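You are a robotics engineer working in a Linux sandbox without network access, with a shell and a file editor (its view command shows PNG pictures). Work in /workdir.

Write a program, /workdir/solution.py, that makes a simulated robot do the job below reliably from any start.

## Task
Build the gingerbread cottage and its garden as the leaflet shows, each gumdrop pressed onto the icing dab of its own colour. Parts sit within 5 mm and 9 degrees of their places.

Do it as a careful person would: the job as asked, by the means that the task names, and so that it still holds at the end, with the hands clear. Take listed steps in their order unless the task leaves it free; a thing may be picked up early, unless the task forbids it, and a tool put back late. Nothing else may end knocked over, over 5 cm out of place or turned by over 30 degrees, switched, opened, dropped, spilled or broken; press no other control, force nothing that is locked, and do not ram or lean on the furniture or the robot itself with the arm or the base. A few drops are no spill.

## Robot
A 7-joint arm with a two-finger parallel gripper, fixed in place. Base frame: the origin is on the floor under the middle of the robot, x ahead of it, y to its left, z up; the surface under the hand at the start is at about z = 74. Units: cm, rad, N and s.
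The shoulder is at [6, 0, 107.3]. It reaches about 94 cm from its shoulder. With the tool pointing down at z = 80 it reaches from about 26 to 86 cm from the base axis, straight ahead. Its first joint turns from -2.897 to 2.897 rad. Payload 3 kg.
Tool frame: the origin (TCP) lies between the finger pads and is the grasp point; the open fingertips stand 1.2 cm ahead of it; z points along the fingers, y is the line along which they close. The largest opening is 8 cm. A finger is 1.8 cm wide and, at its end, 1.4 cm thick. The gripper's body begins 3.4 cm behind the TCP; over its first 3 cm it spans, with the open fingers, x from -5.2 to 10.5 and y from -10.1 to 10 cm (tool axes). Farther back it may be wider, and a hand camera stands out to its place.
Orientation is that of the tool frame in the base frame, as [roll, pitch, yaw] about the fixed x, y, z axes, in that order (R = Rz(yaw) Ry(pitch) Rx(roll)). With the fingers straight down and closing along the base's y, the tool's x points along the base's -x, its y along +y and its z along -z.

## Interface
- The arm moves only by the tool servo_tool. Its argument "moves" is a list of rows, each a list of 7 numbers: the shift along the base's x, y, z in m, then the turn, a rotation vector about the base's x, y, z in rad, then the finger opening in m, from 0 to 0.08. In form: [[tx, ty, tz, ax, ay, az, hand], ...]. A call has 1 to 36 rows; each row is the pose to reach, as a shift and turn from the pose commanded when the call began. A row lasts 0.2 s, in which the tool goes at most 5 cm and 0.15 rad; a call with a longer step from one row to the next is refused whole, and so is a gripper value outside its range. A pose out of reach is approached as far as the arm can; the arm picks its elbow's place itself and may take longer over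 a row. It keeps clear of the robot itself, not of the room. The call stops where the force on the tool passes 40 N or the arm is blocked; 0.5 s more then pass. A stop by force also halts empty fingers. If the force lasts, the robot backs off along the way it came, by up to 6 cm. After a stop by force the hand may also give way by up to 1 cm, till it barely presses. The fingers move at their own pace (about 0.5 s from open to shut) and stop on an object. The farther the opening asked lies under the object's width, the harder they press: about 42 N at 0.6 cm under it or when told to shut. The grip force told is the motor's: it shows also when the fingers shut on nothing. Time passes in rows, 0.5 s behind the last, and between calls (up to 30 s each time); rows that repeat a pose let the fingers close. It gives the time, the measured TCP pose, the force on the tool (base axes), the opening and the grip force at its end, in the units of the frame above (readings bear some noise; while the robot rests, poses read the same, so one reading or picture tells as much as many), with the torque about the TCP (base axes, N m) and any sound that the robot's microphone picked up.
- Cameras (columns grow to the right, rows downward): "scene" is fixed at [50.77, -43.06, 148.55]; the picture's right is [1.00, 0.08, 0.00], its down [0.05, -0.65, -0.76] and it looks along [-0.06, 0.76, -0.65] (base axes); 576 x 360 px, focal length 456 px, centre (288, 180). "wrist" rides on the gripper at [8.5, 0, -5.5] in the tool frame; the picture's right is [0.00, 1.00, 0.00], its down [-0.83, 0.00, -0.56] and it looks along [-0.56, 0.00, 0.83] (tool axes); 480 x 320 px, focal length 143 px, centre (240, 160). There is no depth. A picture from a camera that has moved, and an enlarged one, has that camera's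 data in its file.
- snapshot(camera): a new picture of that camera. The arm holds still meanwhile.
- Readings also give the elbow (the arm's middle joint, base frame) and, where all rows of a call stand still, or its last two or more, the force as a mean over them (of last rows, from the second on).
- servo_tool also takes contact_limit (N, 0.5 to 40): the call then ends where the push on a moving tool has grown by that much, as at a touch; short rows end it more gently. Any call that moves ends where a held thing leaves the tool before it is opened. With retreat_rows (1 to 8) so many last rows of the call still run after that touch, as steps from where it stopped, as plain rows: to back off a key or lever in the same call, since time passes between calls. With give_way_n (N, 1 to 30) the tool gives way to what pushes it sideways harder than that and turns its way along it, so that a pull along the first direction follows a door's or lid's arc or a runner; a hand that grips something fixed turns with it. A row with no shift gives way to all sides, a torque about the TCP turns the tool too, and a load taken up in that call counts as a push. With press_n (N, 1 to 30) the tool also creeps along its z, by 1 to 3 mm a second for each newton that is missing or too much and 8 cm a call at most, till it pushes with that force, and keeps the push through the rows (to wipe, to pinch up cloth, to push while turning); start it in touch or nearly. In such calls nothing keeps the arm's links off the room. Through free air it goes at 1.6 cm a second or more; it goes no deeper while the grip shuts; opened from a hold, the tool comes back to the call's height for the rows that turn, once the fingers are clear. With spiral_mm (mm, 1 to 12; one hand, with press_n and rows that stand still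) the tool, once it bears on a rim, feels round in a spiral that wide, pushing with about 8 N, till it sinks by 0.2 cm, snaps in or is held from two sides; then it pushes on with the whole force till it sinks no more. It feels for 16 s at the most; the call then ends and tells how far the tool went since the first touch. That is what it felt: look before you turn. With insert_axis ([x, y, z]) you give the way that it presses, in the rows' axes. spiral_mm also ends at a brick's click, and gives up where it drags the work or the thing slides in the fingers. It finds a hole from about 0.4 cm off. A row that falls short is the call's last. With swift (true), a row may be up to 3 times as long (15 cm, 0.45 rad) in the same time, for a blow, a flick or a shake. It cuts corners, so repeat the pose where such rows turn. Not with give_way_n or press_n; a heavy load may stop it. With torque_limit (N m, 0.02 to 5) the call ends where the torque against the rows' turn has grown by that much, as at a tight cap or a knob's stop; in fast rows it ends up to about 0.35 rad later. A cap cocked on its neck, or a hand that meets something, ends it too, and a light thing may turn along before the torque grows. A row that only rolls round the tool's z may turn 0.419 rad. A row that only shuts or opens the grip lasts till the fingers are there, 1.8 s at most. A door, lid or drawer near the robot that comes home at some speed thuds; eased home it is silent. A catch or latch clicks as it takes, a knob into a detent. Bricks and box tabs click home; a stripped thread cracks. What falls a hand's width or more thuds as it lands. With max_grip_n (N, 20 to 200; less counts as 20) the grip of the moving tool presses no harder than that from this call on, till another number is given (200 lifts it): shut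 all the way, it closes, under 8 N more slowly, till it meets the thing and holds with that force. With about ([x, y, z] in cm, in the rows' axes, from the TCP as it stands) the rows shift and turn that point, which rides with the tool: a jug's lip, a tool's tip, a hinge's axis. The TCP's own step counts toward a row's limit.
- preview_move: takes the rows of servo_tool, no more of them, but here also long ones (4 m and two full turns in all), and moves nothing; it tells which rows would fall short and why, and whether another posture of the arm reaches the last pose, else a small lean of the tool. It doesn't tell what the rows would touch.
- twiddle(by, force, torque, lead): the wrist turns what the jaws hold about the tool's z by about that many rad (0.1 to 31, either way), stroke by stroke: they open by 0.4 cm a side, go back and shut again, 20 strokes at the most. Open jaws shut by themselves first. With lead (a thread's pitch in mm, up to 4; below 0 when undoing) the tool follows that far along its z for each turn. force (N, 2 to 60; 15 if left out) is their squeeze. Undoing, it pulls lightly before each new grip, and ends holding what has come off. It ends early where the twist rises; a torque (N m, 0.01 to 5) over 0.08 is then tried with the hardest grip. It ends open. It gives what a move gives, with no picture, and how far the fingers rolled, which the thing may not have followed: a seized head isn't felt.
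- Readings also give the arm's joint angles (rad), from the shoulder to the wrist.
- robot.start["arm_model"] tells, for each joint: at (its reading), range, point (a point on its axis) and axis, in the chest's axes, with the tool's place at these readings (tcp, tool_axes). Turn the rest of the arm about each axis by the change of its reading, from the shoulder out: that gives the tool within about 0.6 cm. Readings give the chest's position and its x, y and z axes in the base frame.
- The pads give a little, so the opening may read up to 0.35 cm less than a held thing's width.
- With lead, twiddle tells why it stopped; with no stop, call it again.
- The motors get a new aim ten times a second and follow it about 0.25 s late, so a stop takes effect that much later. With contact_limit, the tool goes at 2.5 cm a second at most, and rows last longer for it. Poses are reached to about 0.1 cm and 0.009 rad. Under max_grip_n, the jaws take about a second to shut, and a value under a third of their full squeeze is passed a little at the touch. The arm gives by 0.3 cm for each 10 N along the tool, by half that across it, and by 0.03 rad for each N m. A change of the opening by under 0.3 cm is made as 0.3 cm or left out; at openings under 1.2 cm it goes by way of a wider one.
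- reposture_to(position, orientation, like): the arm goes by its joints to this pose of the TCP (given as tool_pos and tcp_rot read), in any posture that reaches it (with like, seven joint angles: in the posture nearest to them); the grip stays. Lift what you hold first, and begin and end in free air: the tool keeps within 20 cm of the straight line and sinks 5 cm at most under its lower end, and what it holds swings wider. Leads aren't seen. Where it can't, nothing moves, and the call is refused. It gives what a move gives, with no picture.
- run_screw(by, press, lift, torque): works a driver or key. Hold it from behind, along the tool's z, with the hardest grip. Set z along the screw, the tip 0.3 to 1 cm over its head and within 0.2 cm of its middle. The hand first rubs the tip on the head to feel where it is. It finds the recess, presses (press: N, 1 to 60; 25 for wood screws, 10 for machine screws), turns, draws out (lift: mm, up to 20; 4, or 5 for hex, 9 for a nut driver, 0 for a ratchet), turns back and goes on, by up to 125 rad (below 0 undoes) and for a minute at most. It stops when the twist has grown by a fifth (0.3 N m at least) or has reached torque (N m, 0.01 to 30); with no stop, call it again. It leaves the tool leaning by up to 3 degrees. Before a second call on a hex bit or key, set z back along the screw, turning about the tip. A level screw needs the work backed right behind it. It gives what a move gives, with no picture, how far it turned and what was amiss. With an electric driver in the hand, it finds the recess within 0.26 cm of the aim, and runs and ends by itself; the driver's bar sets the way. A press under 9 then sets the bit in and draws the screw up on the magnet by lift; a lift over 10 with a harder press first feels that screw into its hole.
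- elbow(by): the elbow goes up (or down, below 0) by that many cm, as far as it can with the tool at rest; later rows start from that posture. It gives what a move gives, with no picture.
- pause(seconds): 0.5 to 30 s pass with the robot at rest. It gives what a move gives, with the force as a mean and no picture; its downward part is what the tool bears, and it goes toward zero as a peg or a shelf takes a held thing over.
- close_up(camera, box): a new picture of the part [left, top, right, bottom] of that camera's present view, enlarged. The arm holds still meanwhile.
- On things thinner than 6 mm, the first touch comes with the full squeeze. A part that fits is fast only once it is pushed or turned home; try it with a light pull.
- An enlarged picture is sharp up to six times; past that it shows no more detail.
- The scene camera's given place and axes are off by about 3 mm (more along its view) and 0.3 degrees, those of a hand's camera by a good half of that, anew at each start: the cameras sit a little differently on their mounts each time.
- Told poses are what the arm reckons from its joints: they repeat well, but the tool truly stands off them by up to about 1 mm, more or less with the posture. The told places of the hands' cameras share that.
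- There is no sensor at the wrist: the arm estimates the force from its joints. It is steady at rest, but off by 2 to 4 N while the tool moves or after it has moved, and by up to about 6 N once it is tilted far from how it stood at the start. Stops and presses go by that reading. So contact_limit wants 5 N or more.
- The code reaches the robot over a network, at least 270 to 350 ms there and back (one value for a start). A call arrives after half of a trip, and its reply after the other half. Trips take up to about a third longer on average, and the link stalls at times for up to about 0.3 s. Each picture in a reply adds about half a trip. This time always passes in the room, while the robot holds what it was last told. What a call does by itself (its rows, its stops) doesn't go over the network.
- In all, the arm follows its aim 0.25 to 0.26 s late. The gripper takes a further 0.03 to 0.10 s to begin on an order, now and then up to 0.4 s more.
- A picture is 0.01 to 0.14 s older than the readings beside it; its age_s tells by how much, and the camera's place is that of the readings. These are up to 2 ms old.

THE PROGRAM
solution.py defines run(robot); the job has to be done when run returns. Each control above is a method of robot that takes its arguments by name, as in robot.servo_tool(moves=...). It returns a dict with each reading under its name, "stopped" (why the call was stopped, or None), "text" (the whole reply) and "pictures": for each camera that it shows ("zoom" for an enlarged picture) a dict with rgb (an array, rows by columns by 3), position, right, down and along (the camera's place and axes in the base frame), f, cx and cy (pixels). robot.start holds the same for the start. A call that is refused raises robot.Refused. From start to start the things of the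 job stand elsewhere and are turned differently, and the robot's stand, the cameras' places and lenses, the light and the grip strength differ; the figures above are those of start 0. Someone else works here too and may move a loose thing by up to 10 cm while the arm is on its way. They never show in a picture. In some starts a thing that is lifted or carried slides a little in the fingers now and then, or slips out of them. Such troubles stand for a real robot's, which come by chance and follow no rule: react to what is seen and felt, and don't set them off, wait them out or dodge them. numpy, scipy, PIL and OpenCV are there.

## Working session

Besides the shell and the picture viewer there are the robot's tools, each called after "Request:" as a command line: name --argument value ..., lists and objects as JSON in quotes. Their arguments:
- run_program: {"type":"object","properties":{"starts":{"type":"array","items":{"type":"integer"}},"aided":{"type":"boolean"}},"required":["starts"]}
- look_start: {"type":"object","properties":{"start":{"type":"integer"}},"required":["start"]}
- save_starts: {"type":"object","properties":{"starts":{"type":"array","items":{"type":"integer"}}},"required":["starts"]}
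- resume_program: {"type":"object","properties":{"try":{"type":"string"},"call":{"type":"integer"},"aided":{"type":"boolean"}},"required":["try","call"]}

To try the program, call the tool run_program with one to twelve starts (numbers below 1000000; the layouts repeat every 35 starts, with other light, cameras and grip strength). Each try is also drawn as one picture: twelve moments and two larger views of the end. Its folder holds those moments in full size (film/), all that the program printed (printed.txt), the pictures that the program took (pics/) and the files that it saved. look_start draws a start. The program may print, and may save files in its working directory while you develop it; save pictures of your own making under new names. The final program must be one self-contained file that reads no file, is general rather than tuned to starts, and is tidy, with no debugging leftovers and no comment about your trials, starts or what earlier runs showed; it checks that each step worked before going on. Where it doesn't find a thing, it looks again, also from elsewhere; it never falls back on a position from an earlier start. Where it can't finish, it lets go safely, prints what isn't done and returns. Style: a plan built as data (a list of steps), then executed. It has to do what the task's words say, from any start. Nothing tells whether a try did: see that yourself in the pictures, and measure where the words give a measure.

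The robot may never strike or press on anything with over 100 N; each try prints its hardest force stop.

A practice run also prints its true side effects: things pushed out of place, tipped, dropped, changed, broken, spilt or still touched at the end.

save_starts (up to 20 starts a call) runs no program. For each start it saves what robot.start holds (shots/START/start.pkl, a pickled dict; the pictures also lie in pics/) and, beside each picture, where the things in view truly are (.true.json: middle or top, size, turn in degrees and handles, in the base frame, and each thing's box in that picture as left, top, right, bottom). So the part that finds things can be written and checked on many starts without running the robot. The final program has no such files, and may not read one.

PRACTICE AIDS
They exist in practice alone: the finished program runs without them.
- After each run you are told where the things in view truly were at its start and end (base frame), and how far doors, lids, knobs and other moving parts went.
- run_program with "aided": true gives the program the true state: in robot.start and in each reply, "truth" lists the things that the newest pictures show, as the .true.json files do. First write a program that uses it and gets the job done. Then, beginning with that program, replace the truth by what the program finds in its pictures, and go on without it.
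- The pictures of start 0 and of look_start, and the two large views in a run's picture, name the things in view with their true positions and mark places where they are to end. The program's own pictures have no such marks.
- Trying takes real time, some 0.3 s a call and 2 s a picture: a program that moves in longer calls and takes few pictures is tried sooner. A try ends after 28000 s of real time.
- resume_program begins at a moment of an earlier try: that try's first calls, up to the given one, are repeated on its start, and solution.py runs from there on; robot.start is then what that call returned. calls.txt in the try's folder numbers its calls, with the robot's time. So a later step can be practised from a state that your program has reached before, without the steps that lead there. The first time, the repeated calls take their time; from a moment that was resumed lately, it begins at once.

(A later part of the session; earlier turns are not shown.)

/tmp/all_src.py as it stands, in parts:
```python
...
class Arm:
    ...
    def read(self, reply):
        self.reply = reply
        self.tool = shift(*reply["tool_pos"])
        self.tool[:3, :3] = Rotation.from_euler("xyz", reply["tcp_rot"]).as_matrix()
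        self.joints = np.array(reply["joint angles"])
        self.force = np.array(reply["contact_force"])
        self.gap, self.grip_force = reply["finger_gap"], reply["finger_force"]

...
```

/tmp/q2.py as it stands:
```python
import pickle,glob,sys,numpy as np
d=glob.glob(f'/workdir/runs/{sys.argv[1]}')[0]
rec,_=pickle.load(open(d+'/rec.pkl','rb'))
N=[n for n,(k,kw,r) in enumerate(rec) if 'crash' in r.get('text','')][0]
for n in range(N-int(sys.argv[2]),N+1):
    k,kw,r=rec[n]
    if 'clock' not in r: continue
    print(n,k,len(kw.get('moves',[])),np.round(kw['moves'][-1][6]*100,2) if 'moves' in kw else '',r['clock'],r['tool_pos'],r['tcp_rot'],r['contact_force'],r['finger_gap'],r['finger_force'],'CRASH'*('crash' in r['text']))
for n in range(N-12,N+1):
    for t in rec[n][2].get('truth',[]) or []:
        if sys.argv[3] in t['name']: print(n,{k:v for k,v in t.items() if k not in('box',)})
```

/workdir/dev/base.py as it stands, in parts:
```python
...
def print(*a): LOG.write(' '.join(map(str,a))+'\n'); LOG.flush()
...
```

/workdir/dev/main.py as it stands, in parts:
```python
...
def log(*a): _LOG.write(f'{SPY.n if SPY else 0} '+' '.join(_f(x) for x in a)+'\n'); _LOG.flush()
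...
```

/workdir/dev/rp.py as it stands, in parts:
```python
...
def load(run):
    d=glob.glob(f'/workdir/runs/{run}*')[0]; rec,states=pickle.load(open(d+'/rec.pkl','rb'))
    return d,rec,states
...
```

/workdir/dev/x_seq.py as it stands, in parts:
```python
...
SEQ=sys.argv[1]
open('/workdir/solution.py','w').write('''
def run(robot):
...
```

Request:
run_program --starts '[178,179,180,181,182,183,184,185,186,187,188,189]' --aided true

```text
start 178: the program ran to its end; ended at 930 s after 445 calls; force stops 0; side effects: none; picture: runs/114_start178/film.png
truly, at the start (base frame, cm): iced cake board middle [48.3, 31.2, 75.1], turned 54.0 degrees; gingerbread side wall middle [31.5, 45.2, 78.2], turned 45.0 degrees; doorway gable middle [26.1, 50.6, 79.7], turned 45.0 degrees; gingerbread roof panel middle [19.4, 74.3, 75.0], turned 16.0 degrees; gingerbread fence middle [75.1, 26.8, 76.9], turned 68.0 degrees; gingerbread side wall middle [34.2, 42.6, 78.2], turned 45.0 degrees; window gable middle [28.8, 47.9, 79.7], turned 45.0 degrees; gingerbread roof panel middle [14.1, 55.1, 75.0], turned -98.0 degrees; gingerbread fence middle [78.5, 25.4, 76.9], turned 68.0 degrees; forked tree half middle [88.5, 21.4, 78.8], turned 68.0 degrees; pointed tree half middle [85.1, 22.7, 79.1], turned 68.0 degrees; red gingerbread door middle [81.8, 24.1, 77.3], turned 68.0 degrees; wafer roll middle [55.4, 8.4, 74.7], turned -78.0 degrees; red gumdrop middle [86.6, 6.3, 75.0], turned 88.0 degrees; yellow gumdrop middle [63.7, 2.0, 75.0], turned 125.0 degrees; green gumdrop middle [66.6, 20.6, 75.5], turned -11.0 degrees
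truly, at the end (base frame, cm): iced cake board middle [48.3, 31.2, 75.1], turned 54.0 degrees; doorway gable middle [46.8, 26.8, 80.9], turned -126.0 degrees; gingerbread roof panel middle [40.5, 26.3, 83.9], turned 54.0 degrees; gingerbread fence middle [56.7, 26.5, 77.1], turned -127.0 degrees; window gable middle [39.0, 32.4, 80.9], turned 54.0 degrees; gingerbread roof panel middle [45.3, 32.8, 83.9], turned 54.0 degrees; gingerbread fence middle [50.1, 17.5, 77.1], turned 54.0 degrees; forked tree half middle [49.2, 41.7, 79.0], turned -126.0 degrees; pointed tree half middle [49.2, 41.6, 80.3], turned 144.0 degrees; wafer roll middle [42.8, 29.6, 86.6], turned 54.0 degrees; red gumdrop middle [54.0, 30.1, 77.2], turned 159.0 degrees; yellow gumdrop middle [54.9, 35.0, 77.2], turned -152.0 degrees; green gumdrop middle [59.2, 32.5, 77.2], turned 75.0 degrees; purple gumdrop middle [59.4, 37.5, 77.2], turned -106.0 degrees; wide slotted block middle [30.1, 46.6, 75.0], turned -45.0 degrees; blue sweet tile middle [67.8, 14.6, 74.5], turned -51.0 degrees

start 179: the program ran to its end; ended at 425 s after 196 calls; force stops 1, the hardest at 450 N; side effects: gb roof1 broken; picture: runs/114_start179/film.png
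truly, at the start (base frame, cm): iced cake board middle [50.1, 36.3, 75.1], turned -42.0 degrees; gingerbread side wall middle [38.7, 62.1, 78.2], turned 64.0 degrees; doorway gable middle [31.8, 65.5, 79.7], turned 64.0 degrees; gingerbread roof panel middle [22.6, 48.0, 75.0], turned 160.0 degrees; gingerbread fence middle [71.4, 26.8, 76.9], turned 53.0 degrees; gingerbread side wall middle [42.1, 60.5, 78.2], turned 64.0 degrees; window gable middle [35.2, 63.8, 79.7], turned 64.0 degrees; gingerbread roof panel middle [25.5, 77.7, 75.0], turned -52.0 degrees; gingerbread fence middle [74.3, 24.6, 76.9], turned 53.0 degrees; forked tree half middle [82.9, 18.0, 78.8], turned 53.0 degrees; pointed tree half middle [80.0, 20.2, 79.1], turned 53.0 degrees; red gingerbread door middle [77.2, 22.4, 77.3], turned 53.0 degrees; wafer roll middle [62.1, 1.1, 74.7], turned -13.0 degrees; red gumdrop middle [67.6, 14.8, 75.5], turned 154.0 degrees; yellow gumdrop middle [74.2, 6.9, 75.0], turned 21.0 degrees; green gumdrop middle [77.9, 1.0, 75.0], turned -113.0 degrees
truly, at the end (base frame, cm): iced cake board middle [50.1, 36.3, 75.1], turned -42.0 degrees; doorway gable middle [45.9, 38.4, 80.9], turned -42.0 degrees; gingerbread roof panel middle [52.1, 39.2, 83.9], turned -42.0 degrees; gingerbread fence middle [71.4, 26.8, 76.9], turned 53.0 degrees; gingerbread side wall middle [46.1, 44.8, 78.4], turned -132.0 degrees; window gable middle [52.4, 45.5, 80.9], turned -42.0 degrees; gingerbread roof panel middle [-59.7, -2096.6, -5999.0], turned -52.0 degrees; gingerbread fence middle [74.3, 24.6, 76.9], turned 53.0 degrees; forked tree half middle [82.9, 18.0, 78.8], turned 53.0 degrees; pointed tree half middle [80.0, 20.2, 79.1], turned 53.0 degrees; red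 gingerbread door middle [43.3, 37.8, 77.6], turned -132.0 degrees; wafer roll middle [62.1, 1.1, 74.7], turned -13.0 degrees; red gumdrop middle [67.6, 14.8, 75.5], turned 154.0 degrees; yellow gumdrop middle [74.2, 6.9, 75.0], turned 21.0 degrees; green gumdrop middle [77.9, 1.0, 75.0], turned -113.0 degrees; purple gumdrop middle [46.5, 15.7, 75.0], turned 116.0 degrees
Stopped because something broke. Not done: roof, wafer, forked tree, pointed tree, fence, fence, red gumdrop, yellow gumdrop, green gumdrop, purple gumdrop.

start 180: the program ran to its end; ended at 921 s after 452 calls; force stops 0; side effects: none; picture: runs/114_start180/film.png
truly, at the start (base frame, cm): iced cake board middle [42.9, 51.3, 75.1], turned 127.0 degrees; gingerbread side wall middle [28.7, 73.4, 78.2], turned 35.0 degrees; doorway gable middle [24.3, 79.6, 79.7], turned 35.0 degrees; gingerbread roof panel middle [15.8, 60.7, 75.0], turned 58.0 degrees; gingerbread fence middle [61.3, 40.0, 76.9], turned 47.0 degrees; gingerbread side wall middle [30.9, 70.3, 78.2], turned 35.0 degrees; window gable middle [26.5, 76.5, 79.7], turned 35.0 degrees; gingerbread roof panel middle [0.5, 77.4, 75.0], turned 163.0 degrees; gingerbread fence middle [63.9, 37.5, 76.9], turned 47.0 degrees; forked tree half middle [71.8, 30.1, 78.8], turned 47.0 degrees; pointed tree half middle [69.1, 32.6, 79.1], turned 47.0 degrees; red gingerbread door middle [66.5, 35.0, 77.3], turned 47.0 degrees; wafer roll middle [61.2, 15.6, 74.7], turned 97.0 degrees; red gumdrop middle [66.8, 46.1, 75.0], turned -39.0 degrees; yellow gumdrop middle [38.4, 28.3, 75.0], turned 93.0 degrees; green gumdrop middle [48.8, 22.8, 75.0], turned -175.0 degrees
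truly, at the end (base frame, cm): iced cake board middle [42.9, 51.3, 75.1], turned 127.0 degrees; gingerbread side wall middle [40.4, 49.0, 78.4], turned 37.0 degrees; doorway gable middle [46.8, 48.5, 80.9], turned -53.0 degrees; gingerbread roof panel middle [40.5, 48.8, 83.9], turned -53.0 degrees; gingerbread fence middle [49.8, 57.9, 77.1], turned 127.0 degrees; gingerbread side wall middle [45.4, 42.3, 78.4], turned -143.0 degrees; window gable middle [39.1, 42.7, 80.9], turned 127.0 degrees; gingerbread roof panel middle [45.4, 42.4, 83.9], turned -53.0 degrees; gingerbread fence middle [56.6, 49.0, 77.1], turned 127.0 degrees; forked tree half middle [33.1, 55.2, 79.0], turned -53.0 degrees; pointed tree half middle [33.1, 55.1, 80.3], turned 37.0 degrees; wafer roll middle [42.9, 45.6, 86.6], turned 127.0 degrees; red gumdrop middle [45.6, 56.4, 77.2], turned -122.0 degrees; yellow gumdrop middle [41.1, 58.7, 77.2], turned -141.0 degrees; green gumdrop middle [44.8, 62.1, 77.2], turned 133.0 degrees; purple gumdrop middle [40.1, 63.7, 77.2], turned -39.0 degrees

start 181: the program ran to its end; ended at 221 s after 113 calls; force stops 0; side effects: gb gable0 broken; picture: runs/114_start181/film.png
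truly, at the start (base frame, cm): iced cake board middle [70.0, 0.0, 75.1], turned -90.0 degrees; gingerbread side wall middle [74.9, 25.5, 78.2], turned -2.0 degrees; doorway gable middle [75.1, 33.1, 79.7], turned -2.0 degrees; gingerbread roof panel middle [57.9, 25.5, 75.0], turned -130.0 degrees; gingerbread fence middle [77.9, -20.6, 76.9], turned -3.0 degrees; gingerbread side wall middle [74.8, 21.7, 78.2], turned -2.0 degrees; window gable middle [75.0, 29.3, 79.7], turned -2.0 degrees; gingerbread roof panel middle [61.5, 51.3, 75.0], turned 39.0 degrees; gingerbread fence middle [77.7, -24.2, 76.9], turned -3.0 degrees; forked tree half middle [77.2, -35.0, 78.8], turned -3.0 degrees; pointed tree half middle [77.4, -31.4, 79.1], turned -3.0 degrees; red gingerbread door middle [77.6, -27.8, 77.3], turned -3.0 degrees; wafer roll middle [58.7, -18.9, 74.7], turned 99.0 degrees; red gumdrop middle [62.9, -30.2, 75.5], turned -71.0 degrees; yellow gumdrop middle [61.5, -39.4, 75.5], turned -123.0 degrees; green gumdrop middle [69.7, -24.8, 75.5], turned -116.0 degrees
truly, at the end (base frame, cm): iced cake board middle [70.0, 0.0, 75.1], turned -90.0 degrees; gingerbread side wall middle [73.4, 0.3, 78.4], turned 0.0 degrees; doorway gable middle [-1015.0, -1430.0, -5995.1], turned -2.0 degrees; gingerbread roof panel middle [57.8, 25.4, 75.0], turned -131.0 degrees; gingerbread fence middle [77.9, -20.6, 76.9], turned -3.0 degrees; gingerbread side wall middle [73.4, 8.7, 78.4], turned 0.0 degrees; window gable middle [78.2, 4.5, 80.9], turned 90.0 degrees; gingerbread roof panel middle [61.5, 51.3, 75.0], turned 39.0 degrees; gingerbread fence middle [77.7, -24.2, 76.9], turned -3.0 degrees; forked tree half middle [77.2, -35.0, 78.8], turned -3.0 degrees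; pointed tree half middle [77.4, -31.4, 79.1], turned -3.0 degrees; red gingerbread door middle [77.6, -27.8, 77.3], turned -3.0 degrees; wafer roll middle [58.7, -18.9, 74.7], turned 99.0 degrees; red gumdrop middle [62.9, -30.2, 75.5], turned -71.0 degrees; yellow gumdrop middle [61.5, -39.4, 75.5], turned -123.0 degrees; green gumdrop middle [69.7, -24.8, 75.5], turned -116.0 degrees
Stopped because something broke. Not done: doorway gable, door, roof, roof, wafer, forked tree, pointed tree, fence, fence, red gumdrop, yellow gumdrop, green gumdrop, purple gumdrop.

start 182: the program ran to its end; ended at 72 s after 35 calls; force stops 0; side effects: gb wall1 broken; picture: runs/114_start182/film.png
truly, at the start (base frame, cm): iced cake board middle [42.8, 43.3, 75.1], turned -51.0 degrees; gingerbread side wall middle [24.8, 60.1, 78.2], turned 39.0 degrees; doorway gable middle [20.1, 66.0, 79.7], turned 39.0 degrees; gingerbread roof panel middle [-1.6, 68.9, 75.0], turned -123.0 degrees; gingerbread fence middle [67.7, 30.5, 76.9], turned 41.0 degrees; gingerbread side wall middle [27.2, 57.1, 78.2], turned 39.0 degrees; window gable middle [22.4, 63.0, 79.7], turned 39.0 degrees; gingerbread roof panel middle [13.4, 79.7, 75.0], turned -24.0 degrees; gingerbread fence middle [70.1, 27.8, 76.9], turned 41.0 degrees; forked tree half middle [77.2, 19.6, 78.8], turned 41.0 degrees; pointed tree half middle [74.8, 22.4, 79.1], turned 41.0 degrees; red gingerbread door middle [72.5, 25.1, 77.3], turned 41.0 degrees; wafer roll middle [77.1, 8.7, 74.7], turned 158.0 degrees; red gumdrop middle [69.1, 3.1, 75.0], turned -178.0 degrees; yellow gumdrop middle [37.1, 25.6, 75.0], turned -160.0 degrees; green gumdrop middle [56.9, 13.6, 75.5], turned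 -89.0 degrees
truly, at the end (base frame, cm): iced cake board middle [42.8, 43.3, 75.1], turned -51.0 degrees; gingerbread side wall middle [24.8, 60.1, 78.2], turned 39.0 degrees; doorway gable middle [20.1, 66.0, 79.7], turned 39.0 degrees; gingerbread roof panel middle [-1.6, 68.9, 75.0], turned -123.0 degrees; gingerbread fence middle [67.7, 30.5, 76.9], turned 41.0 degrees; gingerbread side wall middle [74.6, -1948.1, -5996.6], turned 38.0 degrees; window gable middle [22.4, 63.0, 79.7], turned 39.0 degrees; gingerbread roof panel middle [13.4, 79.7, 75.0], turned -24.0 degrees; gingerbread fence middle [70.1, 27.8, 76.9], turned 41.0 degrees; forked tree half middle [77.2, 19.6, 78.8], turned 41.0 degrees; pointed tree half middle [74.8, 22.4, 79.1], turned 41.0 degrees; red gingerbread door middle [72.5, 25.1, 77.3], turned 41.0 degrees; wafer roll middle [77.1, 8.7, 74.7], turned 158.0 degrees; red gumdrop middle [69.1, 3.1, 75.0], turned -178.0 degrees; yellow gumdrop middle [37.1, 25.6, 75.0], turned -160.0 degrees; green gumdrop middle [56.9, 13.6, 75.5], turned -89.0 degrees
Stopped because something broke. Not done: wall, wall, window gable, doorway gable, door, roof, roof, wafer, forked tree, pointed tree, fence, fence, red gumdrop, yellow gumdrop, green gumdrop, purple gumdrop.

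start 183: the program ran to its end; ended at 912 s after 450 calls; force stops 0; side effects: none; picture: runs/114_start183/film.png
truly, at the start (base frame, cm): iced cake board middle [52.5, 47.0, 75.1], turned -41.0 degrees; gingerbread side wall middle [39.8, 69.0, 78.2], turned 47.0 degrees; doorway gable middle [34.3, 74.2, 79.7], turned 47.0 degrees; gingerbread roof panel middle [21.1, 51.2, 75.0], turned 78.0 degrees; gingerbread fence middle [69.8, 32.5, 76.9], turned 40.0 degrees; gingerbread side wall middle [42.5, 66.3, 78.2], turned 47.0 degrees; window gable middle [37.0, 71.6, 79.7], turned 47.0 degrees; gingerbread roof panel middle [17.7, 82.7, 75.0], turned 156.0 degrees; gingerbread fence middle [72.1, 29.8, 76.9], turned 40.0 degrees; forked tree half middle [79.0, 21.5, 78.8], turned 40.0 degrees; pointed tree half middle [76.7, 24.3, 79.1], turned 40.0 degrees; red gingerbread door middle [74.4, 27.0, 77.3], turned 40.0 degrees; wafer roll middle [78.0, 35.0, 74.7], turned 46.0 degrees; red gumdrop middle [58.7, 15.0, 75.0], turned 66.0 degrees; yellow gumdrop middle [53.8, 12.9, 75.0], turned 153.0 degrees; green gumdrop middle [65.9, 4.6, 75.0], turned 110.0 degrees
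truly, at the end (base frame, cm): iced cake board middle [52.5, 47.1, 75.1], turned -41.0 degrees; gingerbread side wall middle [54.5, 49.9, 78.4], turned 49.0 degrees; doorway gable middle [48.2, 49.0, 80.9], turned 139.0 degrees; gingerbread roof panel middle [54.5, 50.0, 83.9], turned 139.0 degrees; gingerbread fence middle [47.3, 39.0, 77.1], turned 139.0 degrees; gingerbread side wall middle [48.2, 55.4, 78.4], turned 49.0 degrees; window gable middle [54.6, 56.2, 80.9], turned 139.0 degrees; gingerbread roof panel middle [48.4, 55.3, 83.9], turned 139.0 degrees; gingerbread fence middle [38.8, 46.4, 77.1], turned 139.0 degrees; forked tree half middle [63.0, 45.3, 79.0], turned 139.0 degrees; pointed tree half middle [63.0, 45.3, 80.3], turned 49.0 degrees; red gingerbread door middle [45.7, 48.5, 77.5], turned 50.0 degrees; wafer roll middle [51.4, 52.6, 86.6], turned 139.0 degrees; red gumdrop middle [51.0, 41.5, 77.2], turned 3.0 degrees; yellow gumdrop middle [55.9, 40.2, 77.2], turned 96.0 degrees; green gumdrop middle [53.0, 36.1, 77.2], turned -84.0 degrees

start 184: the program ran to its end; ended at 300 s after 133 calls; force stops 0; side effects: none; picture: runs/114_start184/film.png
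truly, at the start (base frame, cm): iced cake board middle [49.2, 38.4, 75.1], turned -140.0 degrees; gingerbread side wall middle [36.0, 62.7, 78.2], turned 12.0 degrees; doorway gable middle [34.4, 70.2, 79.7], turned 12.0 degrees; gingerbread roof panel middle [24.6, 45.1, 75.0], turned 49.0 degrees; gingerbread fence middle [71.2, 31.5, 76.9], turned 42.0 degrees; gingerbread side wall middle [36.8, 59.0, 78.2], turned 12.0 degrees; window gable middle [35.2, 66.5, 79.7], turned 12.0 degrees; gingerbread roof panel middle [11.3, 70.8, 75.0], turned 83.0 degrees; gingerbread fence middle [73.6, 28.8, 76.9], turned 42.0 degrees; forked tree half middle [80.8, 20.7, 78.8], turned 42.0 degrees; pointed tree half middle [78.4, 23.4, 79.1], turned 42.0 degrees; red gingerbread door middle [76.0, 26.1, 77.3], turned 42.0 degrees; wafer roll middle [76.1, 5.2, 75.0], turned -175.0 degrees; red gumdrop middle [72.1, 16.8, 75.5], turned 9.0 degrees; yellow gumdrop middle [83.4, 29.6, 75.0], turned 139.0 degrees; green gumdrop middle [86.5, 12.9, 75.0], turned 75.0 degrees
truly, at the end (base frame, cm): iced cake board middle [49.2, 38.3, 75.1], turned -140.0 degrees; gingerbread side wall middle [51.7, 35.8, 78.4], turned 130.0 degrees; doorway gable middle [34.4, 70.2, 79.7], turned 12.0 degrees; gingerbread roof panel middle [24.6, 45.1, 75.0], turned 49.0 degrees; gingerbread fence middle [71.2, 31.5, 76.9], turned 42.0 degrees; gingerbread side wall middle [58.2, 41.2, 78.4], turned 130.0 degrees; window gable middle [36.2, 61.6, 76.3], turned 12.0 degrees; gingerbread roof panel middle [11.3, 70.8, 75.0], turned 83.0 degrees; gingerbread fence middle [73.6, 28.8, 76.9], turned 42.0 degrees; forked tree half middle [80.8, 20.7, 78.8], turned 42.0 degrees; pointed tree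 half middle [78.4, 23.4, 79.1], turned 42.0 degrees; red gingerbread door middle [76.0, 26.1, 77.3], turned 42.0 degrees; wafer roll middle [76.1, 5.2, 75.0], turned -175.0 degrees; red gumdrop middle [72.1, 16.8, 75.5], turned 9.0 degrees; yellow gumdrop middle [83.4, 29.6, 75.0], turned 139.0 degrees; green gumdrop middle [86.5, 12.9, 75.0], turned 75.0 degrees
Stopped because the window gable isn't where it should be. Not done: window gable, doorway gable, door, roof, roof, wafer, forked tree, pointed tree, fence, fence, red gumdrop, yellow gumdrop, green gumdrop, purple gumdrop.

start 185: the program ran to its end; ended at 80 s after 36 calls; force stops 0; side effects: gb wall1 broken; picture: runs/114_start185/film.png
truly, at the start (base frame, cm): iced cake board middle [52.9, -3.9, 75.1], turned 15.0 degrees; gingerbread side wall middle [65.4, 21.4, 78.2], turned 11.0 degrees; doorway gable middle [63.9, 28.8, 79.7], turned 11.0 degrees; gingerbread roof panel middle [47.5, 44.9, 75.0], turned 154.0 degrees; gingerbread fence middle [62.9, -31.6, 76.9], turned 5.0 degrees; gingerbread side wall middle [66.1, 17.7, 78.2], turned 11.0 degrees; window gable middle [64.6, 25.1, 79.7], turned 11.0 degrees; gingerbread roof panel middle [44.7, 24.3, 75.0], turned -116.0 degrees; gingerbread fence middle [63.2, -35.2, 76.9], turned 5.0 degrees; forked tree half middle [64.0, -45.9, 78.8], turned 5.0 degrees; pointed tree half middle [63.8, -42.3, 79.1], turned 5.0 degrees; red gingerbread door middle [63.5, -38.7, 77.3], turned 5.0 degrees; wafer roll middle [39.2, -29.3, 74.7], turned -167.0 degrees; red gumdrop middle [51.2, -26.9, 75.5], turned -154.0 degrees; yellow gumdrop middle [77.1, -31.1, 75.0], turned -33.0 degrees; green gumdrop middle [72.3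, -24.5, 75.0], turned 178.0 degrees
truly, at the end (base frame, cm): iced cake board middle [52.9, -3.9, 75.1], turned 15.0 degrees; gingerbread side wall middle [65.4, 21.4, 78.2], turned 11.0 degrees; doorway gable middle [63.9, 28.8, 79.7], turned 11.0 degrees; gingerbread roof panel middle [47.5, 44.9, 75.0], turned 154.0 degrees; gingerbread fence middle [62.9, -31.6, 76.9], turned 5.0 degrees; gingerbread side wall middle [-1330.0, -1435.0, -5996.6], turned 11.0 degrees; window gable middle [64.6, 25.1, 79.7], turned 11.0 degrees; gingerbread roof panel middle [44.7, 24.3, 75.0], turned -116.0 degrees; gingerbread fence middle [63.2, -35.2, 76.9], turned 5.0 degrees; forked tree half middle [64.0, -45.9, 78.8], turned 5.0 degrees; pointed tree half middle [63.8, -42.3, 79.1], turned 5.0 degrees; red gingerbread door middle [63.5, -38.7, 77.3], turned 5.0 degrees; wafer roll middle [39.2, -29.3, 74.7], turned -167.0 degrees; red gumdrop middle [51.2, -26.9, 75.5], turned -154.0 degrees; yellow gumdrop middle [77.1, -31.1, 75.0], turned -33.0 degrees; green gumdrop middle [72.3, -24.5, 75.0], turned 178.0 degrees
Stopped because something broke. Not done: wall, wall, window gable, doorway gable, door, roof, roof, wafer, forked tree, pointed tree, fence, fence, red gumdrop, yellow gumdrop, green gumdrop, purple gumdrop.

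start 186: the program ran to its end; ended at 898 s after 439 calls; force stops 0; side effects: none; picture: runs/114_start186/film.png
truly, at the start (base frame, cm): iced cake board middle [57.1, 38.8, 75.1], turned -45.0 degrees; gingerbread side wall middle [42.7, 61.8, 78.2], turned 33.0 degrees; doorway gable middle [38.6, 68.2, 79.7], turned 33.0 degrees; gingerbread roof panel middle [31.0, 47.4, 75.0], turned 52.0 degrees; gingerbread fence middle [78.5, 29.6, 76.9], turned 26.0 degrees; gingerbread side wall middle [44.7, 58.6, 78.2], turned 33.0 degrees; window gable middle [40.6, 65.0, 79.7], turned 33.0 degrees; gingerbread roof panel middle [14.6, 66.3, 75.0], turned -40.0 degrees; gingerbread fence middle [80.1, 26.4, 76.9], turned 26.0 degrees; forked tree half middle [84.9, 16.7, 78.8], turned 26.0 degrees; pointed tree half middle [83.3, 20.0, 79.1], turned 26.0 degrees; red gingerbread door middle [81.7, 23.2, 77.3], turned 26.0 degrees; wafer roll middle [65.2, 10.1, 74.7], turned 48.0 degrees; red gumdrop middle [48.0, 22.8, 75.0], turned -134.0 degrees; yellow gumdrop middle [43.3, 30.9, 75.0], turned -177.0 degrees; green gumdrop middle [71.8, -4.0, 75.0], turned 79.0 degrees
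truly, at the end (base frame, cm): iced cake board middle [57.2, 38.9, 75.1], turned -45.0 degrees; gingerbread side wall middle [59.4, 41.6, 78.4], turned 45.0 degrees; doorway gable middle [53.0, 41.1, 80.9], turned -44.0 degrees; gingerbread roof panel middle [59.2, 41.6, 83.9], turned 135.0 degrees; gingerbread fence middle [51.4, 31.2, 77.1], turned 135.0 degrees; gingerbread side wall middle [53.4, 47.4, 78.4], turned 45.0 degrees; window gable middle [59.8, 47.9, 80.9], turned 136.0 degrees; gingerbread roof panel middle [53.4, 47.3, 83.9], turned 135.0 degrees; gingerbread fence middle [43.4, 39.1, 77.1], turned -45.0 degrees; forked tree half middle [67.4, 36.5, 79.0], turned 135.0 degrees; pointed tree half middle [67.4, 36.6, 80.3], turned -135.0 degrees; red gingerbread door middle [50.5, 40.7, 77.5], turned 45.0 degrees; wafer roll middle [56.4, 44.5, 86.6], turned 135.0 degrees; red gumdrop middle [55.3, 33.4, 77.2], turned 153.0 degrees; yellow gumdrop middle [60.1, 31.8, 77.2], turned -161.0 degrees; green gumdrop middle [56.9, 27.9, 77.2], turned 35.0 degrees

start 187: the program ran to its end; ended at 264 s after 121 calls; force stops 0; side effects: gb gable0 broken; picture: runs/114_start187/film.png
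truly, at the start (base frame, cm): iced cake board middle [39.7, 46.5, 75.1], turned 145.0 degrees; gingerbread side wall middle [21.6, 71.5, 78.2], turned 28.0 degrees; doorway gable middle [18.0, 78.3, 79.7], turned 28.0 degrees; gingerbread roof panel middle [10.4, 56.2, 75.0], turned 41.0 degrees; gingerbread fence middle [60.6, 34.1, 76.9], turned 44.0 degrees; gingerbread side wall middle [23.3, 68.2, 78.2], turned 28.0 degrees; window gable middle [19.8, 74.9, 79.7], turned 28.0 degrees; gingerbread roof panel middle [-2.4, 71.9, 75.0], turned -119.0 degrees; gingerbread fence middle [63.1, 31.5, 76.9], turned 44.0 degrees; forked tree half middle [70.6, 23.7, 78.8], turned 44.0 degrees; pointed tree half middle [68.1, 26.3, 79.1], turned 44.0 degrees; red gingerbread door middle [65.6, 28.9, 77.3], turned 44.0 degrees; wafer roll middle [57.3, 20.7, 75.2], turned 160.0 degrees; red gumdrop middle [44.8, 17.8, 75.0], turned 19.0 degrees; yellow gumdrop middle [66.8, 44.2, 75.0], turned 106.0 degrees; green gumdrop middle [64.1, 3.7, 75.0], turned 91.0 degrees
truly, at the end (base frame, cm): iced cake board middle [39.7, 46.5, 75.1], turned 145.0 degrees; gingerbread side wall middle [37.9, 43.5, 78.4], turned -125.0 degrees; doorway gable middle [282.8, -1732.4, -5995.1], turned 28.0 degrees; gingerbread roof panel middle [10.4, 56.2, 75.0], turned 41.0 degrees; gingerbread fence middle [60.6, 34.1, 76.9], turned 44.0 degrees; gingerbread side wall middle [44.9, 38.7, 78.4], turned 55.0 degrees; window gable middle [38.6, 37.2, 80.9], turned 145.0 degrees; gingerbread roof panel middle [-2.4, 71.9, 75.0], turned -119.0 degrees; gingerbread fence middle [63.1, 31.5, 76.9], turned 44.0 degrees; forked tree half middle [70.6, 23.7, 78.8], turned 44.0 degrees;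 pointed tree half middle [68.1, 26.3, 79.1], turned 44.0 degrees; red gingerbread door middle [65.6, 28.9, 77.3], turned 44.0 degrees; wafer roll middle [57.3, 20.7, 75.2], turned 160.0 degrees; red gumdrop middle [44.8, 17.8, 75.0], turned 19.0 degrees; yellow gumdrop middle [66.8, 44.2, 75.0], turned 106.0 degrees; green gumdrop middle [64.1, 3.7, 75.0], turned 91.0 degrees
Stopped because something broke. Not done: doorway gable, door, roof, roof, wafer, forked tree, pointed tree, fence, fence, red gumdrop, yellow gumdrop, green gumdrop, purple gumdrop.

start 188: the program ran to its end; ended at 975 s after 447 calls; force stops 0; side effects: none; picture: runs/114_start188/film.png
truly, at the start (base frame, cm): iced cake board middle [36.1, 57.0, 75.1], turned 142.0 degrees; gingerbread side wall middle [17.1, 75.1, 78.2], turned 24.0 degrees; doorway gable middle [14.1, 82.1, 79.7], turned 24.0 degrees; gingerbread roof panel middle [0.3, 67.1, 75.0], turned 125.0 degrees; gingerbread fence middle [59.4, 49.6, 76.9], turned 69.0 degrees; gingerbread side wall middle [18.7, 71.7, 78.2], turned 24.0 degrees; window gable middle [15.6, 78.6, 79.7], turned 24.0 degrees; gingerbread roof panel middle [-11.8, 76.8, 75.0], turned 95.0 degrees; gingerbread fence middle [62.7, 48.4, 76.9], turned 69.0 degrees; forked tree half middle [72.9, 44.6, 78.8], turned 69.0 degrees; pointed tree half middle [69.5, 45.9, 79.1], turned 69.0 degrees; red gingerbread door middle [66.1, 47.1, 77.3], turned 69.0 degrees; wafer roll middle [59.5, 18.6, 75.0], turned 40.0 degrees; red gumdrop middle [33.5, 35.5, 75.0], turned 119.0 degrees; yellow gumdrop middle [38.3, 22.1, 75.0], turned 38.0 degrees; green gumdrop middle [72.4, 30.3, 75.0], turned 68.0 degrees
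truly, at the end (base frame, cm): iced cake board middle [36.1, 57.0, 75.1], turned 142.0 degrees; gingerbread side wall middle [34.2, 54.0, 78.4], turned -128.0 degrees; doorway gable middle [40.5, 55.3, 80.9], turned 142.0 degrees; gingerbread roof panel middle [34.4, 54.1, 83.9], turned 142.0 degrees; gingerbread fence middle [40.9, 65.3, 77.1], turned -38.0 degrees; gingerbread side wall middle [40.8, 48.9, 78.4], turned -128.0 degrees; window gable middle [34.6, 47.7, 80.9], turned -38.0 degrees; gingerbread roof panel middle [40.8, 49.1, 83.9], turned -38.0 degrees; gingerbread fence middle [49.9, 58.4, 77.1], turned 142.0 degrees; forked tree half middle [25.7, 58.1, 79.0], turned 142.0 degrees; pointed tree half middle [25.6, 58.1, 80.3], turned 52.0 degrees; wafer roll middle [37.5, 51.5, 86.6], turned -38.0 degrees; red gumdrop middle [37.4, 62.6, 77.2], turned -24.0 degrees; yellow gumdrop middle [32.4, 63.7, 77.2], turned -134.0 degrees; green gumdrop middle [35.1, 67.9, 77.2], turned 149.0 degrees; purple gumdrop middle [30.2, 68.2, 77.2], turned 135.0 degrees

start 189: the program ran to its end; ended at 915 s after 450 calls; force stops 0; side effects: none; picture: runs/114_start189/film.png
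truly, at the start (base frame, cm): iced cake board middle [48.6, 56.1, 75.1], turned -44.0 degrees; gingerbread side wall middle [27.0, 74.1, 78.2], turned 43.0 degrees; doorway gable middle [21.9, 79.6, 79.7], turned 43.0 degrees; gingerbread roof panel middle [18.0, 60.6, 75.0], turned 55.0 degrees; gingerbread fence middle [64.7, 45.5, 76.9], turned 48.0 degrees; gingerbread side wall middle [29.6, 71.3, 78.2], turned 43.0 degrees; window gable middle [24.5, 76.9, 79.7], turned 43.0 degrees; gingerbread roof panel middle [3.1, 83.0, 75.0], turned -175.0 degrees; gingerbread fence middle [67.4, 43.1, 76.9], turned 48.0 degrees; forked tree half middle [75.4, 35.8, 78.8], turned 48.0 degrees; pointed tree half middle [72.7, 38.2, 79.1], turned 48.0 degrees; red gingerbread door middle [70.1, 40.7, 77.3], turned 48.0 degrees; wafer roll middle [52.3, 25.6, 74.7], turned -132.0 degrees; red gumdrop middle [26.7, 45.8, 75.0], turned 164.0 degrees; yellow gumdrop middle [59.2, 29.3, 75.5], turned -166.0 degrees; green gumdrop middle [61.3, 37.4, 75.5], turned -114.0 degrees
truly, at the end (base frame, cm): iced cake board middle [48.6, 56.2, 75.1], turned -44.0 degrees; gingerbread side wall middle [50.8, 58.9, 78.4], turned 45.0 degrees; doorway gable middle [44.4, 58.4, 80.9], turned 136.0 degrees; gingerbread roof panel middle [50.7, 59.1, 83.9], turned 135.0 degrees; gingerbread fence middle [42.7, 48.6, 77.1], turned 136.0 degrees; gingerbread side wall middle [44.8, 64.7, 78.4], turned 45.0 degrees; window gable middle [51.1, 65.2, 80.9], turned 135.0 degrees; gingerbread roof panel middle [44.7, 64.5, 83.9], turned 135.0 degrees; gingerbread fence middle [34.8, 56.4, 77.1], turned -45.0 degrees; forked tree half middle [58.8, 53.8, 79.0], turned 136.0 degrees;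 pointed tree half middle [58.8, 53.8, 80.3], turned -134.0 degrees; red gingerbread door middle [41.8, 58.0, 77.5], turned 46.0 degrees; wafer roll middle [47.9, 61.9, 86.6], turned 135.0 degrees; red gumdrop middle [46.7, 50.7, 77.2], turned -71.0 degrees; yellow gumdrop middle [51.5, 49.1, 77.2], turned -61.0 degrees; green gumdrop middle [48.3, 45.2, 77.2], turned -78.0 degrees
```

```bash
cd /workdir && python3 dev/sum.py 114 | grep -v PRINTED | cut -c1-420; for s in 181 182 185 187; do echo == $s; python3 /tmp/q2.py 114_start$s 2 xx | cut -c1-140; grep -B2 crash runs/114_start$s/log.txt | cut -c1-120|head -2; done
```

```text
114_start178: |17 wal es |47 wal es |76 win es |99 doo es |122 doo es |154 roo es |174 roo es |196 waf es |215 for es |246 poi es |268 fen es |299 fen es |329 red es! |361 yel es! |389 gre es! |416 pur es! END 445
114_start179: |17 wal es |47 wal es |77 win es |99 doo es |121 doo es |154 roo es |175 roo <183 roof has been moved><192  heard: crash><192 STOP  the force on the tool passed it><194 fingers missed roof> END 196
114_start180: |19 wal es |49 wal es |79 win es |102 doo es |124 doo es |159 roo es |178 roo es |202 waf es |224 for es |253 poi es |275 fen es |304 fen es |334 red es! |364 yel es! |394 gre es! |423 pur es! END 452
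114_start181: |19 wal es |48 wal es |77 win es |99 doo <109  heard: crash><111 fingers missed doorway gable> END 113
114_start182: |19 wal <29  heard: crash><29 STOP  the held thing left the tool; t><31 fingers missed wall> END 35
114_start183: |17 wal es |46 wal es |75 win es |98 doo es |121 doo es |156 roo ees |179 roo es |198 waf <203 wafer has been moved>ees.18 |226 for es |255 poi es |277 fen es |306 fen es |339 red es! |367 yel es! |394 gre es! |422 pur es! END 450
114_start184: |17 wal es |48 wal es |79 win <92 STOP  the held thing left the tool; t><92 arm was stopped on its way (stopped in row 4: held thing left ><103 window gable isn't where it should be><110 window gable isn't where it should be><117 window gable isn't where it should be><124 window gable isn't where it should be><131 window gable isn't where it should be> END 133
114_start185: |21 wal <32  heard: crash><32 STOP  the held thing left the tool; t><34 fingers missed wall> END 36
114_start186: |17 wal es |46 wal es |75 win es |97 doo es |119 doo es |152 roo es |171 roo es |191 waf es |211 for es |243 poi es |267 fen es |296 fen es |326 red es! |354 yel es! |381 gre es! |410 pur es! END 439
114_start187: |19 wal es |49 wal es |82 win es |107 doo <117  heard: crash><119 fingers missed doorway gable> END 121
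114_start188: |19 wal es |49 wal es |80 win es |105 doo es |128 doo es |160 roo es |179 roo es |201 waf es |222 for es |251 poi es |273 fen es |302 fen es |333 red es(0.29 r0.02)! |362 yel es! |390 gre es! |418 pur es! END 447
114_start189: |17 wal es |46 wal es |75 win es |98 doo es |121 doo Gg0.45es |154 roo ~0.2e~0.2es |176 roo ~0.1es(0.22 r0.01) |197 waf ~0.2eees |224 for g0.13es |253 poi es |276 fen es |305 fen es |336 red es! |364 yel es! |392 gre es! |421 pur es! END 450
== 181
107 servo_tool 5 1.5 211.0 [75.17, 33.07, 83.83] [3.138, 0.002, 3.116] [1.1, 0.2, 0.3] 1.5 0.0 
108 servo_tool 1 1.0 212.3 [75.17, 33.07, 83.85] [3.138, 0.004, 3.116] [1.0, 0.2, 0.3] 0.99 0.0 
109 servo_tool 1 0.43 213.4 [75.15, 33.02, 83.82] [3.14, 0.002, 3.116] [1.5, 0.2, 0.8] 0.77 32.4 CRASH
101 choose doorway gable 0.0 [0.0 -0.0 9.0] -0.0 1.0
105 refit doorway gable 0.978 [-0.059 0.052 -0.004] [-0.001 -0.001 -0.0]
== 182
27 servo_tool 5 1.5 60.0 [26.98, 57.03, 81.38] [3.138, 0.598, -2.475] [1.3, -3.3, 0.0] 1.51 0.1 
28 servo_tool 1 1.0 61.0 [26.98, 57.03, 81.39] [3.138, 0.598, -2.475] [1.3, -3.3, 0.1] 1.0 0.0 
29 servo_tool 1 0.43 62.2 [26.98, 57.02, 81.38] [3.14, 0.598, -2.473] [1.4, -3.1, 0.0] 0.41 0.0 CRASH
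21 choose wall 0.886 [0.169 -0.0 6.598] -0.565 0.825
25 refit wall 0.953 [-0.058 0.036 0.005] [-0.002 0.0 0.0]
== 185
30 servo_tool 5 1.5 70.1 [66.27, 17.66, 81.38] [-3.134, 0.6, 0.204] [-0.4, -0.3, 2.3] 1.48 0.0 
31 servo_tool 1 1.0 71.4 [66.27, 17.65, 81.39] [-3.133, 0.599, 0.204] [-0.2, -0.6, 2.4] 0.99 0.0 
32 servo_tool 1 0.43 73.0 [66.27, 17.65, 81.39] [-3.135, 0.599, 0.204] [-0.3, -0.5, 2.3] 0.42 0.1 CRASH
23 choose wall 0.886 [0.169 -0.0 6.598] -0.565 0.825
28 refit wall 0.986 [-0.116 0.058 0.001] [-0.004 0.0 0.001]
== 187
115 servo_tool 5 1.5 253.5 [18.03, 78.41, 83.77] [3.138, -0.005, -2.66] [2.0, -0.2, 1.4] 1.5 0.0 
116 servo_tool 1 1.0 254.6 [18.03, 78.41, 83.78] [3.138, -0.005, -2.66] [2.0, 0.1, 1.8] 1.0 0.1 
117 servo_tool 1 0.43 256.0 [18.04, 78.41, 83.76] [3.138, -0.005, -2.66] [2.0, -0.3, 1.5] 0.62 32.0 CRASH
109 choose doorway gable 0.0 [0.0 -0.0 9.0] -0.0 1.0
113 refit doorway gable 0.993 [-0.033 0.039 0.002] [-0.001 -0.0 -0.0]
```

```bash
cd /workdir && cat > /tmp/q5.py <<'E'
import pickle,glob,sys,collections,numpy as np
S=collections.defaultdict(list)
for d in sorted(glob.glob('/workdir/runs/*')):
    r=int(d.split('/')[-1][:3])
    try: L=open(d+'/log.txt').read().split('\n')
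    except Exception: continue
    if not any('=== STEP' in l for l in L) or r<30: continue
    ch=None
    for i,l in enumerate(L):
        w=l.replace('[',' ').replace(']',' ').split()
        if len(w)>2 and w[1]=='choose':
            k=[j for j,x in enumerate(w) if j>1 and x[0] in '-0123456789'][0]
            try: ch=(' '.join(w[2:k]),round(abs(np.arcsin(float(w[k+4]))),2),round(float(w[k+3])-.3*np.cos(np.arcsin(float(w[k+4]))),2),abs(round(float(w[k+1]),0)))
            except Exception: ch=None
        if len(w)>2 and w[1]=='gripped' and ch:
            X=any('crash' in m for m in L[i-2:i] if m.split()[0]==w[0])
            if r!=83: S[ch].append((d.split('/')[-1].replace('_start','/'),X,int(d.split('start')[1])%35))
for k in sorted(S):
    if any(n in k[0] for n in sys.argv[1:]):
        v=S[k]; print(k,len(v),'X',[f'{a}({c})' for a,b,c in v if b])
E
python3 /tmp/q5.py wall gable
```

```text
('doorway gable', np.float64(0.0), np.float64(8.7), 0.0) 52 X ['077/146(6)', '114/181(6)', '114/187(12)']
('doorway gable', np.float64(0.0), np.float64(9.25), 0.0) 3 X []
('doorway gable', np.float64(0.15), np.float64(8.7), 0.0) 8 X ['045/123(18)']
('doorway gable', np.float64(0.3), np.float64(8.7), 0.0) 4 X []
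('wall', np.float64(0.0), np.float64(6.45), 0.0) 2 X []
('wall', np.float64(0.0), np.float64(6.75), 0.0) 79 X []
('wall', np.float64(0.15), np.float64(6.75), 0.0) 1 X []
('wall', np.float64(0.45), np.float64(6.35), 0.0) 1 X []
('wall', np.float64(0.6), np.float64(6.35), 0.0) 89 X ['068/135(30)', '114/182(7)', '114/185(10)']
('window gable', np.float64(0.0), np.float64(8.7), 0.0) 62 X []
('window gable', np.float64(0.0), np.float64(9.25), 0.0) 3 X []
('window gable', np.float64(0.15), np.float64(8.7), 0.0) 7 X ['042/119(14)']
```

```bash
cd /workdir && for r in 089_start146 090_start146 094_start146 071_start135 070_start135; do echo "== $r"; tail -n 22 runs/$r/solution.py | cut -c1-200 | grep -v '^$' | tail -n 13; done; cat runs/090_start146/printed.txt
```

```text
== 089_start146
import numpy as np
def run(robot):
    t=[robot.start['clock']]; X=[False]
    def rep(tag,a,show):
        X[0]|='crash' in a['text']
        if show or X[0]: print(f"{tag}:{a['finger_gap']}/{a['finger_force']}/{a['clock']-t[0]:.1f}{'X' if X[0] else ''}",end=' ')
        t[0]=a['clock']
    def j(o,d=(0,0,0,0,0,0),show=False,tag='',**k): rep(tag,robot.servo_tool(moves=[[d[0]/100,d[1]/100,d[2]/100,*d[3:],o/100]],**k),show)
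    P=[(0,.12,0,0,0,0),(0,-.12,0,0,0,0),(0,0,0,0,0,.04),(0,0,0,.04,0,0),(0,0,-.3,0,0,0),(0,.06,0,0,0,0),(0,-.06,0,0,0,0)]+[(0,0,0,0,0,0)]*6
    for p in P:
        j(1.5); j(1.5,p); j(1.0); j(.46,show=True,tag=str([x for x in p if x]))
        if X[0]: return
        j(1.5); j(1.5,-np.array(p))
== 090_start146
    t=[robot.start['clock']]; X=[False]; p0=np.array(robot.start['tool_pos']); r0=np.array(robot.start['tcp_rot'])
    def rep(tag,a,show):
        X[0]|='crash' in a['text']
        if show or X[0]: print(f"{tag}",*np.round((np.array(a['tool_pos'])-p0)*100).astype(int),f"{a['finger_gap']}/{a['finger_force']:.0f}{'X' if X[0] else ''}",end=' |')
        t[0]=a['clock']
    def j(o,d=(0,0,0,0,0,0),show=False,tag='',**k): rep(tag,robot.servo_tool(moves=[[d[0]/100,d[1]/100,d[2]/100,*d[3:],o/100]],**k),show)
    now=np.zeros(6)
    for tag in P.split():
        p=np.zeros(6)
        for w in tag.split(','): p['xyzabc'.index(w[0])]=float(w[1:])
        j(1.5); j(1.5,p-now); now=p; j(1.0); j(.46,show=True,tag=tag+':')
        if X[0]: return
P='z-.3 z-.3 z.2 z.2 x.3 x.3 x-.3 x-.3 z-.1 z-.1 z.1 z.1 x.1 x-.1 z0 z0 z0 z0'
== 094_start146
        s[0]*=-1
        a=robot.servo_tool(moves=[[0,0,s[0]*.002*mv,0,0,0,o/100]],**k); dt=a['clock']-t[0]; t[0]=a['clock']; return f"{a['finger_gap']:.2f}/{dt:.1f}"
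    def seq(name,pre,last,n=5,**k):
        o=[]
        for _ in range(n):
            j(0,max_grip_n=200)
            for p in pre: g=j(p)
            o.append(g[:4]+'>'+j(last,**k))
        print(name,pre,last,k,*o)
    seq('',(8,),.46,3); seq('',(8,),.46,3,max_grip_n=20); seq('',(8,),.46,3,mv=True); seq('',(8,),.46,3,mv=True,max_grip_n=20)
    seq('',(8,),0,3,mv=True);seq('',(8,),0,3,mv=True,max_grip_n=20)
    seq('',(1.6,1.0),.46,max_grip_n=20); seq('',(1.6,1.0),.485,mv=True); seq('',(1.6,.8),.46,mv=True); seq('',(1.6,.6),.46,mv=True); seq('',(1.6,.6),.46)
    seq('',(1.6,.52),.48,mv=True); seq('',(1.6,),.5); seq('',(1.6,),.9); seq('',(1.6,),.7)
== 071_start135
import numpy as np
def run(robot):
    def go(o,d=(0,0,0)):
        return robot.servo_tool(moves=[[d[0]/100,d[1]/100,d[2]/100,0,0,0,o/100]])
    a=np.radians(55); X=np.array([np.cos(a),np.sin(a),0]); Y=np.array([-np.sin(a),np.cos(a),0]); Z=np.array([0,0,1.])
    out=[]
    for v in [(0,.1,0),(0,.1,0),(0,.15,0),(0,.2,0),(0,.05,0),(0,.05,0),(0,.3,0),(0,-.1,0),(0,-.05,0),(0,0,0),(0,0,0),(0,0,0)]:
        d=v[0]*X+v[1]*Y+v[2]*Z
        go(1.5); go(1.5,3*Z); go(0); go(1.5); go(1.5,-1.5*Z+d); go(1.5,-1.5*Z); go(1.0)
        r=go(.46); out.append(f"{v}:{r['finger_gap']:.2f}/{r['finger_force']:.1f}")
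        if 'crash' in r['text']: out.append('BROKE'); break
        go(1.5); go(1.5,-d)
    print(' '.join(out))
== 070_start135
import numpy as np
def run(robot):
    def go(o,d=(0,0,0)):
        return robot.servo_tool(moves=[[d[0]/100,d[1]/100,d[2]/100,0,0,0,o/100]])
    a=np.radians(55); X=np.array([np.cos(a),np.sin(a),0]); Y=np.array([-np.sin(a),np.cos(a),0]); Z=np.array([0,0,1.])
    out=[]
    for v in [(0,0,-.3),(0,0,-.3),(0,0,-.15),(0,0,.15),(.5,0,0),(0,.1,0),(0,.05,0),(0,0,-.05),(0,0,.05),(0,-.05,0),(0,-.1,0),(0,0,0),(0,0,0),(0,0,0)]:
        d=v[0]*X+v[1]*Y+v[2]*Z
        go(1.5); go(1.5,3*Z); go(0); go(1.5); go(1.5,-1.5*Z+d); go(1.5,-1.5*Z); go(1.0)
        r=go(.46); out.append(f"{v}:{r['finger_gap']:.2f}/{r['finger_force']:.1f}")
        if 'crash' in r['text']: out.append('BROKE'); break
        go(1.5); go(1.5,-d)
    print(' '.join(out))
z-.3: 1 -2 -30 0.65/24X |
```

```bash
cd /workdir && python3 /tmp/q2.py 077_start146 1 xx | cut -c1-140; cat > /tmp/q6.py <<'E'
import pickle,glob,sys,collections,numpy as np
# all real closures on walls and gables, by layout
S=collections.defaultdict(list)
for d in sorted(glob.glob('/workdir/runs/*')):
    r=int(d.split('/')[-1][:3])
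    try: L=open(d+'/log.txt').read().split('\n'); rec,_=pickle.load(open(d+'/rec.pkl','rb'))
    except Exception: continue
    if not any('=== STEP' in l for l in L) or r<30 or r==83: continue
    name=None;k=0
    for i,l in enumerate(L):
        w=l.split()
        if len(w)>2 and w[1]=='===': name=w[3]; k+=1
        if len(w)>2 and w[1]=='gripped' and k<=4:
            n=int(w[0]); rp=rec[n][2]; pr=rec[n-1][2]
            S[int(d.split('start')[1])%35,k].append((d.split('/')[-1].replace('_start','/'),'crash' in rp['text'],pr['tool_pos'],pr['tcp_rot'],rp['finger_force'],rp['finger_gap']))
for k in sorted(S):
    if any(v[1] for v in S[k]):
        print(k)
        for v in S[k]: print('   ',*v)
E
python3 /tmp/q6.py
```

```text
110 servo_tool 1 1.0 225.3 [75.17, 33.13, 83.85] [-3.14, 0.002, 3.121] [-1.9, 1.9, -0.5] 0.99 0.0 
111 servo_tool 1 0.46 226.4 [75.18, 33.13, 83.86] [-3.14, 0.002, 3.121] [-1.9, 1.9, -0.3] 0.65 23.9 CRASH
(6, 4)
    030/76 False [75.35, 32.9, 84.31] [-3.138, 0.0, 3.107] 5.9 0.59
    040/111 False [77.22, -35.05, 82.65] [3.14, 0.002, 3.088] 5.9 0.59
    077/146 True [75.17, 33.13, 83.85] [-3.14, 0.002, 3.121] 23.9 0.65
    114/181 True [75.17, 33.07, 83.85] [3.138, 0.004, 3.116] 32.4 0.77
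(7, 1)
    037/112 False [27.03, 57.15, 81.91] [3.14, 0.0, 0.674] 6.6 0.58
    038/112 False [27.05, 57.15, 81.88] [3.136, 0.0, 0.674] 6.6 0.58
    039/112 False [27.05, 57.15, 81.87] [3.142, -0.003, 0.677] 6.3 0.58
    039/112 False [26.88, 57.25, 82.05] [-3.14, -0.197, 0.679] 7.0 0.58
    040/112 False [27.0, 57.17, 81.86] [3.136, 0.0, 0.67] 6.6 0.58
    041/112 False [27.07, 57.19, 81.9] [3.142, -0.004, 0.674] 6.7 0.58
    041/112 False [27.09, 57.21, 81.85] [3.14, -0.003, -2.468] 6.5 0.58
    077/147 False [26.98, 56.97, 81.45] [3.14, 0.601, -2.473] 4.5 0.6
    114/182 True [26.98, 57.03, 81.39] [3.138, 0.598, -2.475] 0.0 0.41
(10, 1)
    042/115 False [66.08, 17.71, 81.86] [3.14, -0.002, 0.19] 7.2 0.57
    114/185 True [66.27, 17.65, 81.39] [-3.133, 0.599, 0.204] 0.1 0.42
(12, 4)
    042/117 False [18.14, 78.22, 83.8] [3.141, 0.0, -2.667] 6.8 0.6
    114/187 True [18.03, 78.41, 83.78] [3.138, -0.005, -2.66] 32.0 0.62
(14, 3)
    042/119 False [24.26, 76.78, 83.76] [3.14, -0.15, 0.745] 7.8 0.6
    042/119 False [24.41, 76.78, 83.97] [3.14, -0.147, 0.744] 8.0 0.6
    042/119 True [24.62, 76.71, 83.95] [3.14, -0.131, 0.75] 0.0 0.4
    045/154 False [24.46, 76.85, 83.79] [3.137, -0.148, 0.75] 7.0 0.6
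    114/189 False [24.53, 76.88, 83.8] [-3.14, -0.148, 0.754] 6.3 0.59
(18, 4)
    045/123 True [28.61, 77.54, 83.79] [-3.141, -0.146, 0.587] 24.0 0.65
(30, 1)
    068/135 True [37.29, 55.9, 81.43] [3.14, 0.595, 0.955] 0.0 0.41
    103/170 False [37.4, 55.84, 81.38] [-3.135, 0.6, 0.961] 7.3 0.61
```

```bash
cd /workdir && cat > dev/x_probe.py <<'E'
import sys
open('/workdir/solution.py','w').write('''
import numpy as np
from scipy.spatial.transform import Rotation
def run(robot):
    R=Rotation.from_euler('xyz',robot.start['tcp_rot']).as_matrix(); Y=R[:,1]; Z=np.array([0,0,1.]); X=np.cross(Y,Z); now=np.zeros(6)
    def pics():
        robot.close_up(camera='wrist',box=[200,188,280,241.3]); robot.close_up(camera='wrist',box=[120,100,360,260])
    def go(o,d=np.zeros(6)):
        return robot.servo_tool(moves=[[*(d[0]*X+d[1]*Y+d[2]*Z)/100,*(d[3]*X+d[4]*Y+d[5]*Z),o/100]])
    pics(); p0=np.array(robot.start['tool_pos']); o=1.0
    for tag in %r.split():
        p=np.zeros(6)
        for w in tag.split(','): p['xyzabc'.index(w[0])]=float(w[1:])
        go(o,p-now); now=p
        if o!=1.0: go(1.0)
        robot.close_up(camera='wrist',box=[200,188,280,241.3])
        r=go(.43); x='crash' in r['text']
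        print(f"{tag}: y{(np.array(r['tool_pos'])-p0)@Y:.2f} {r['finger_gap']}/{r['finger_force']}{'X'*x}",end=' | ')
        if x: return
        go(1.5); o=1.5
'''%sys.argv[1])
E
python3 dev/x_probe.py "x.4,z.2 x-.3,z.1 z0 z0"
```

```text
(no output)
```

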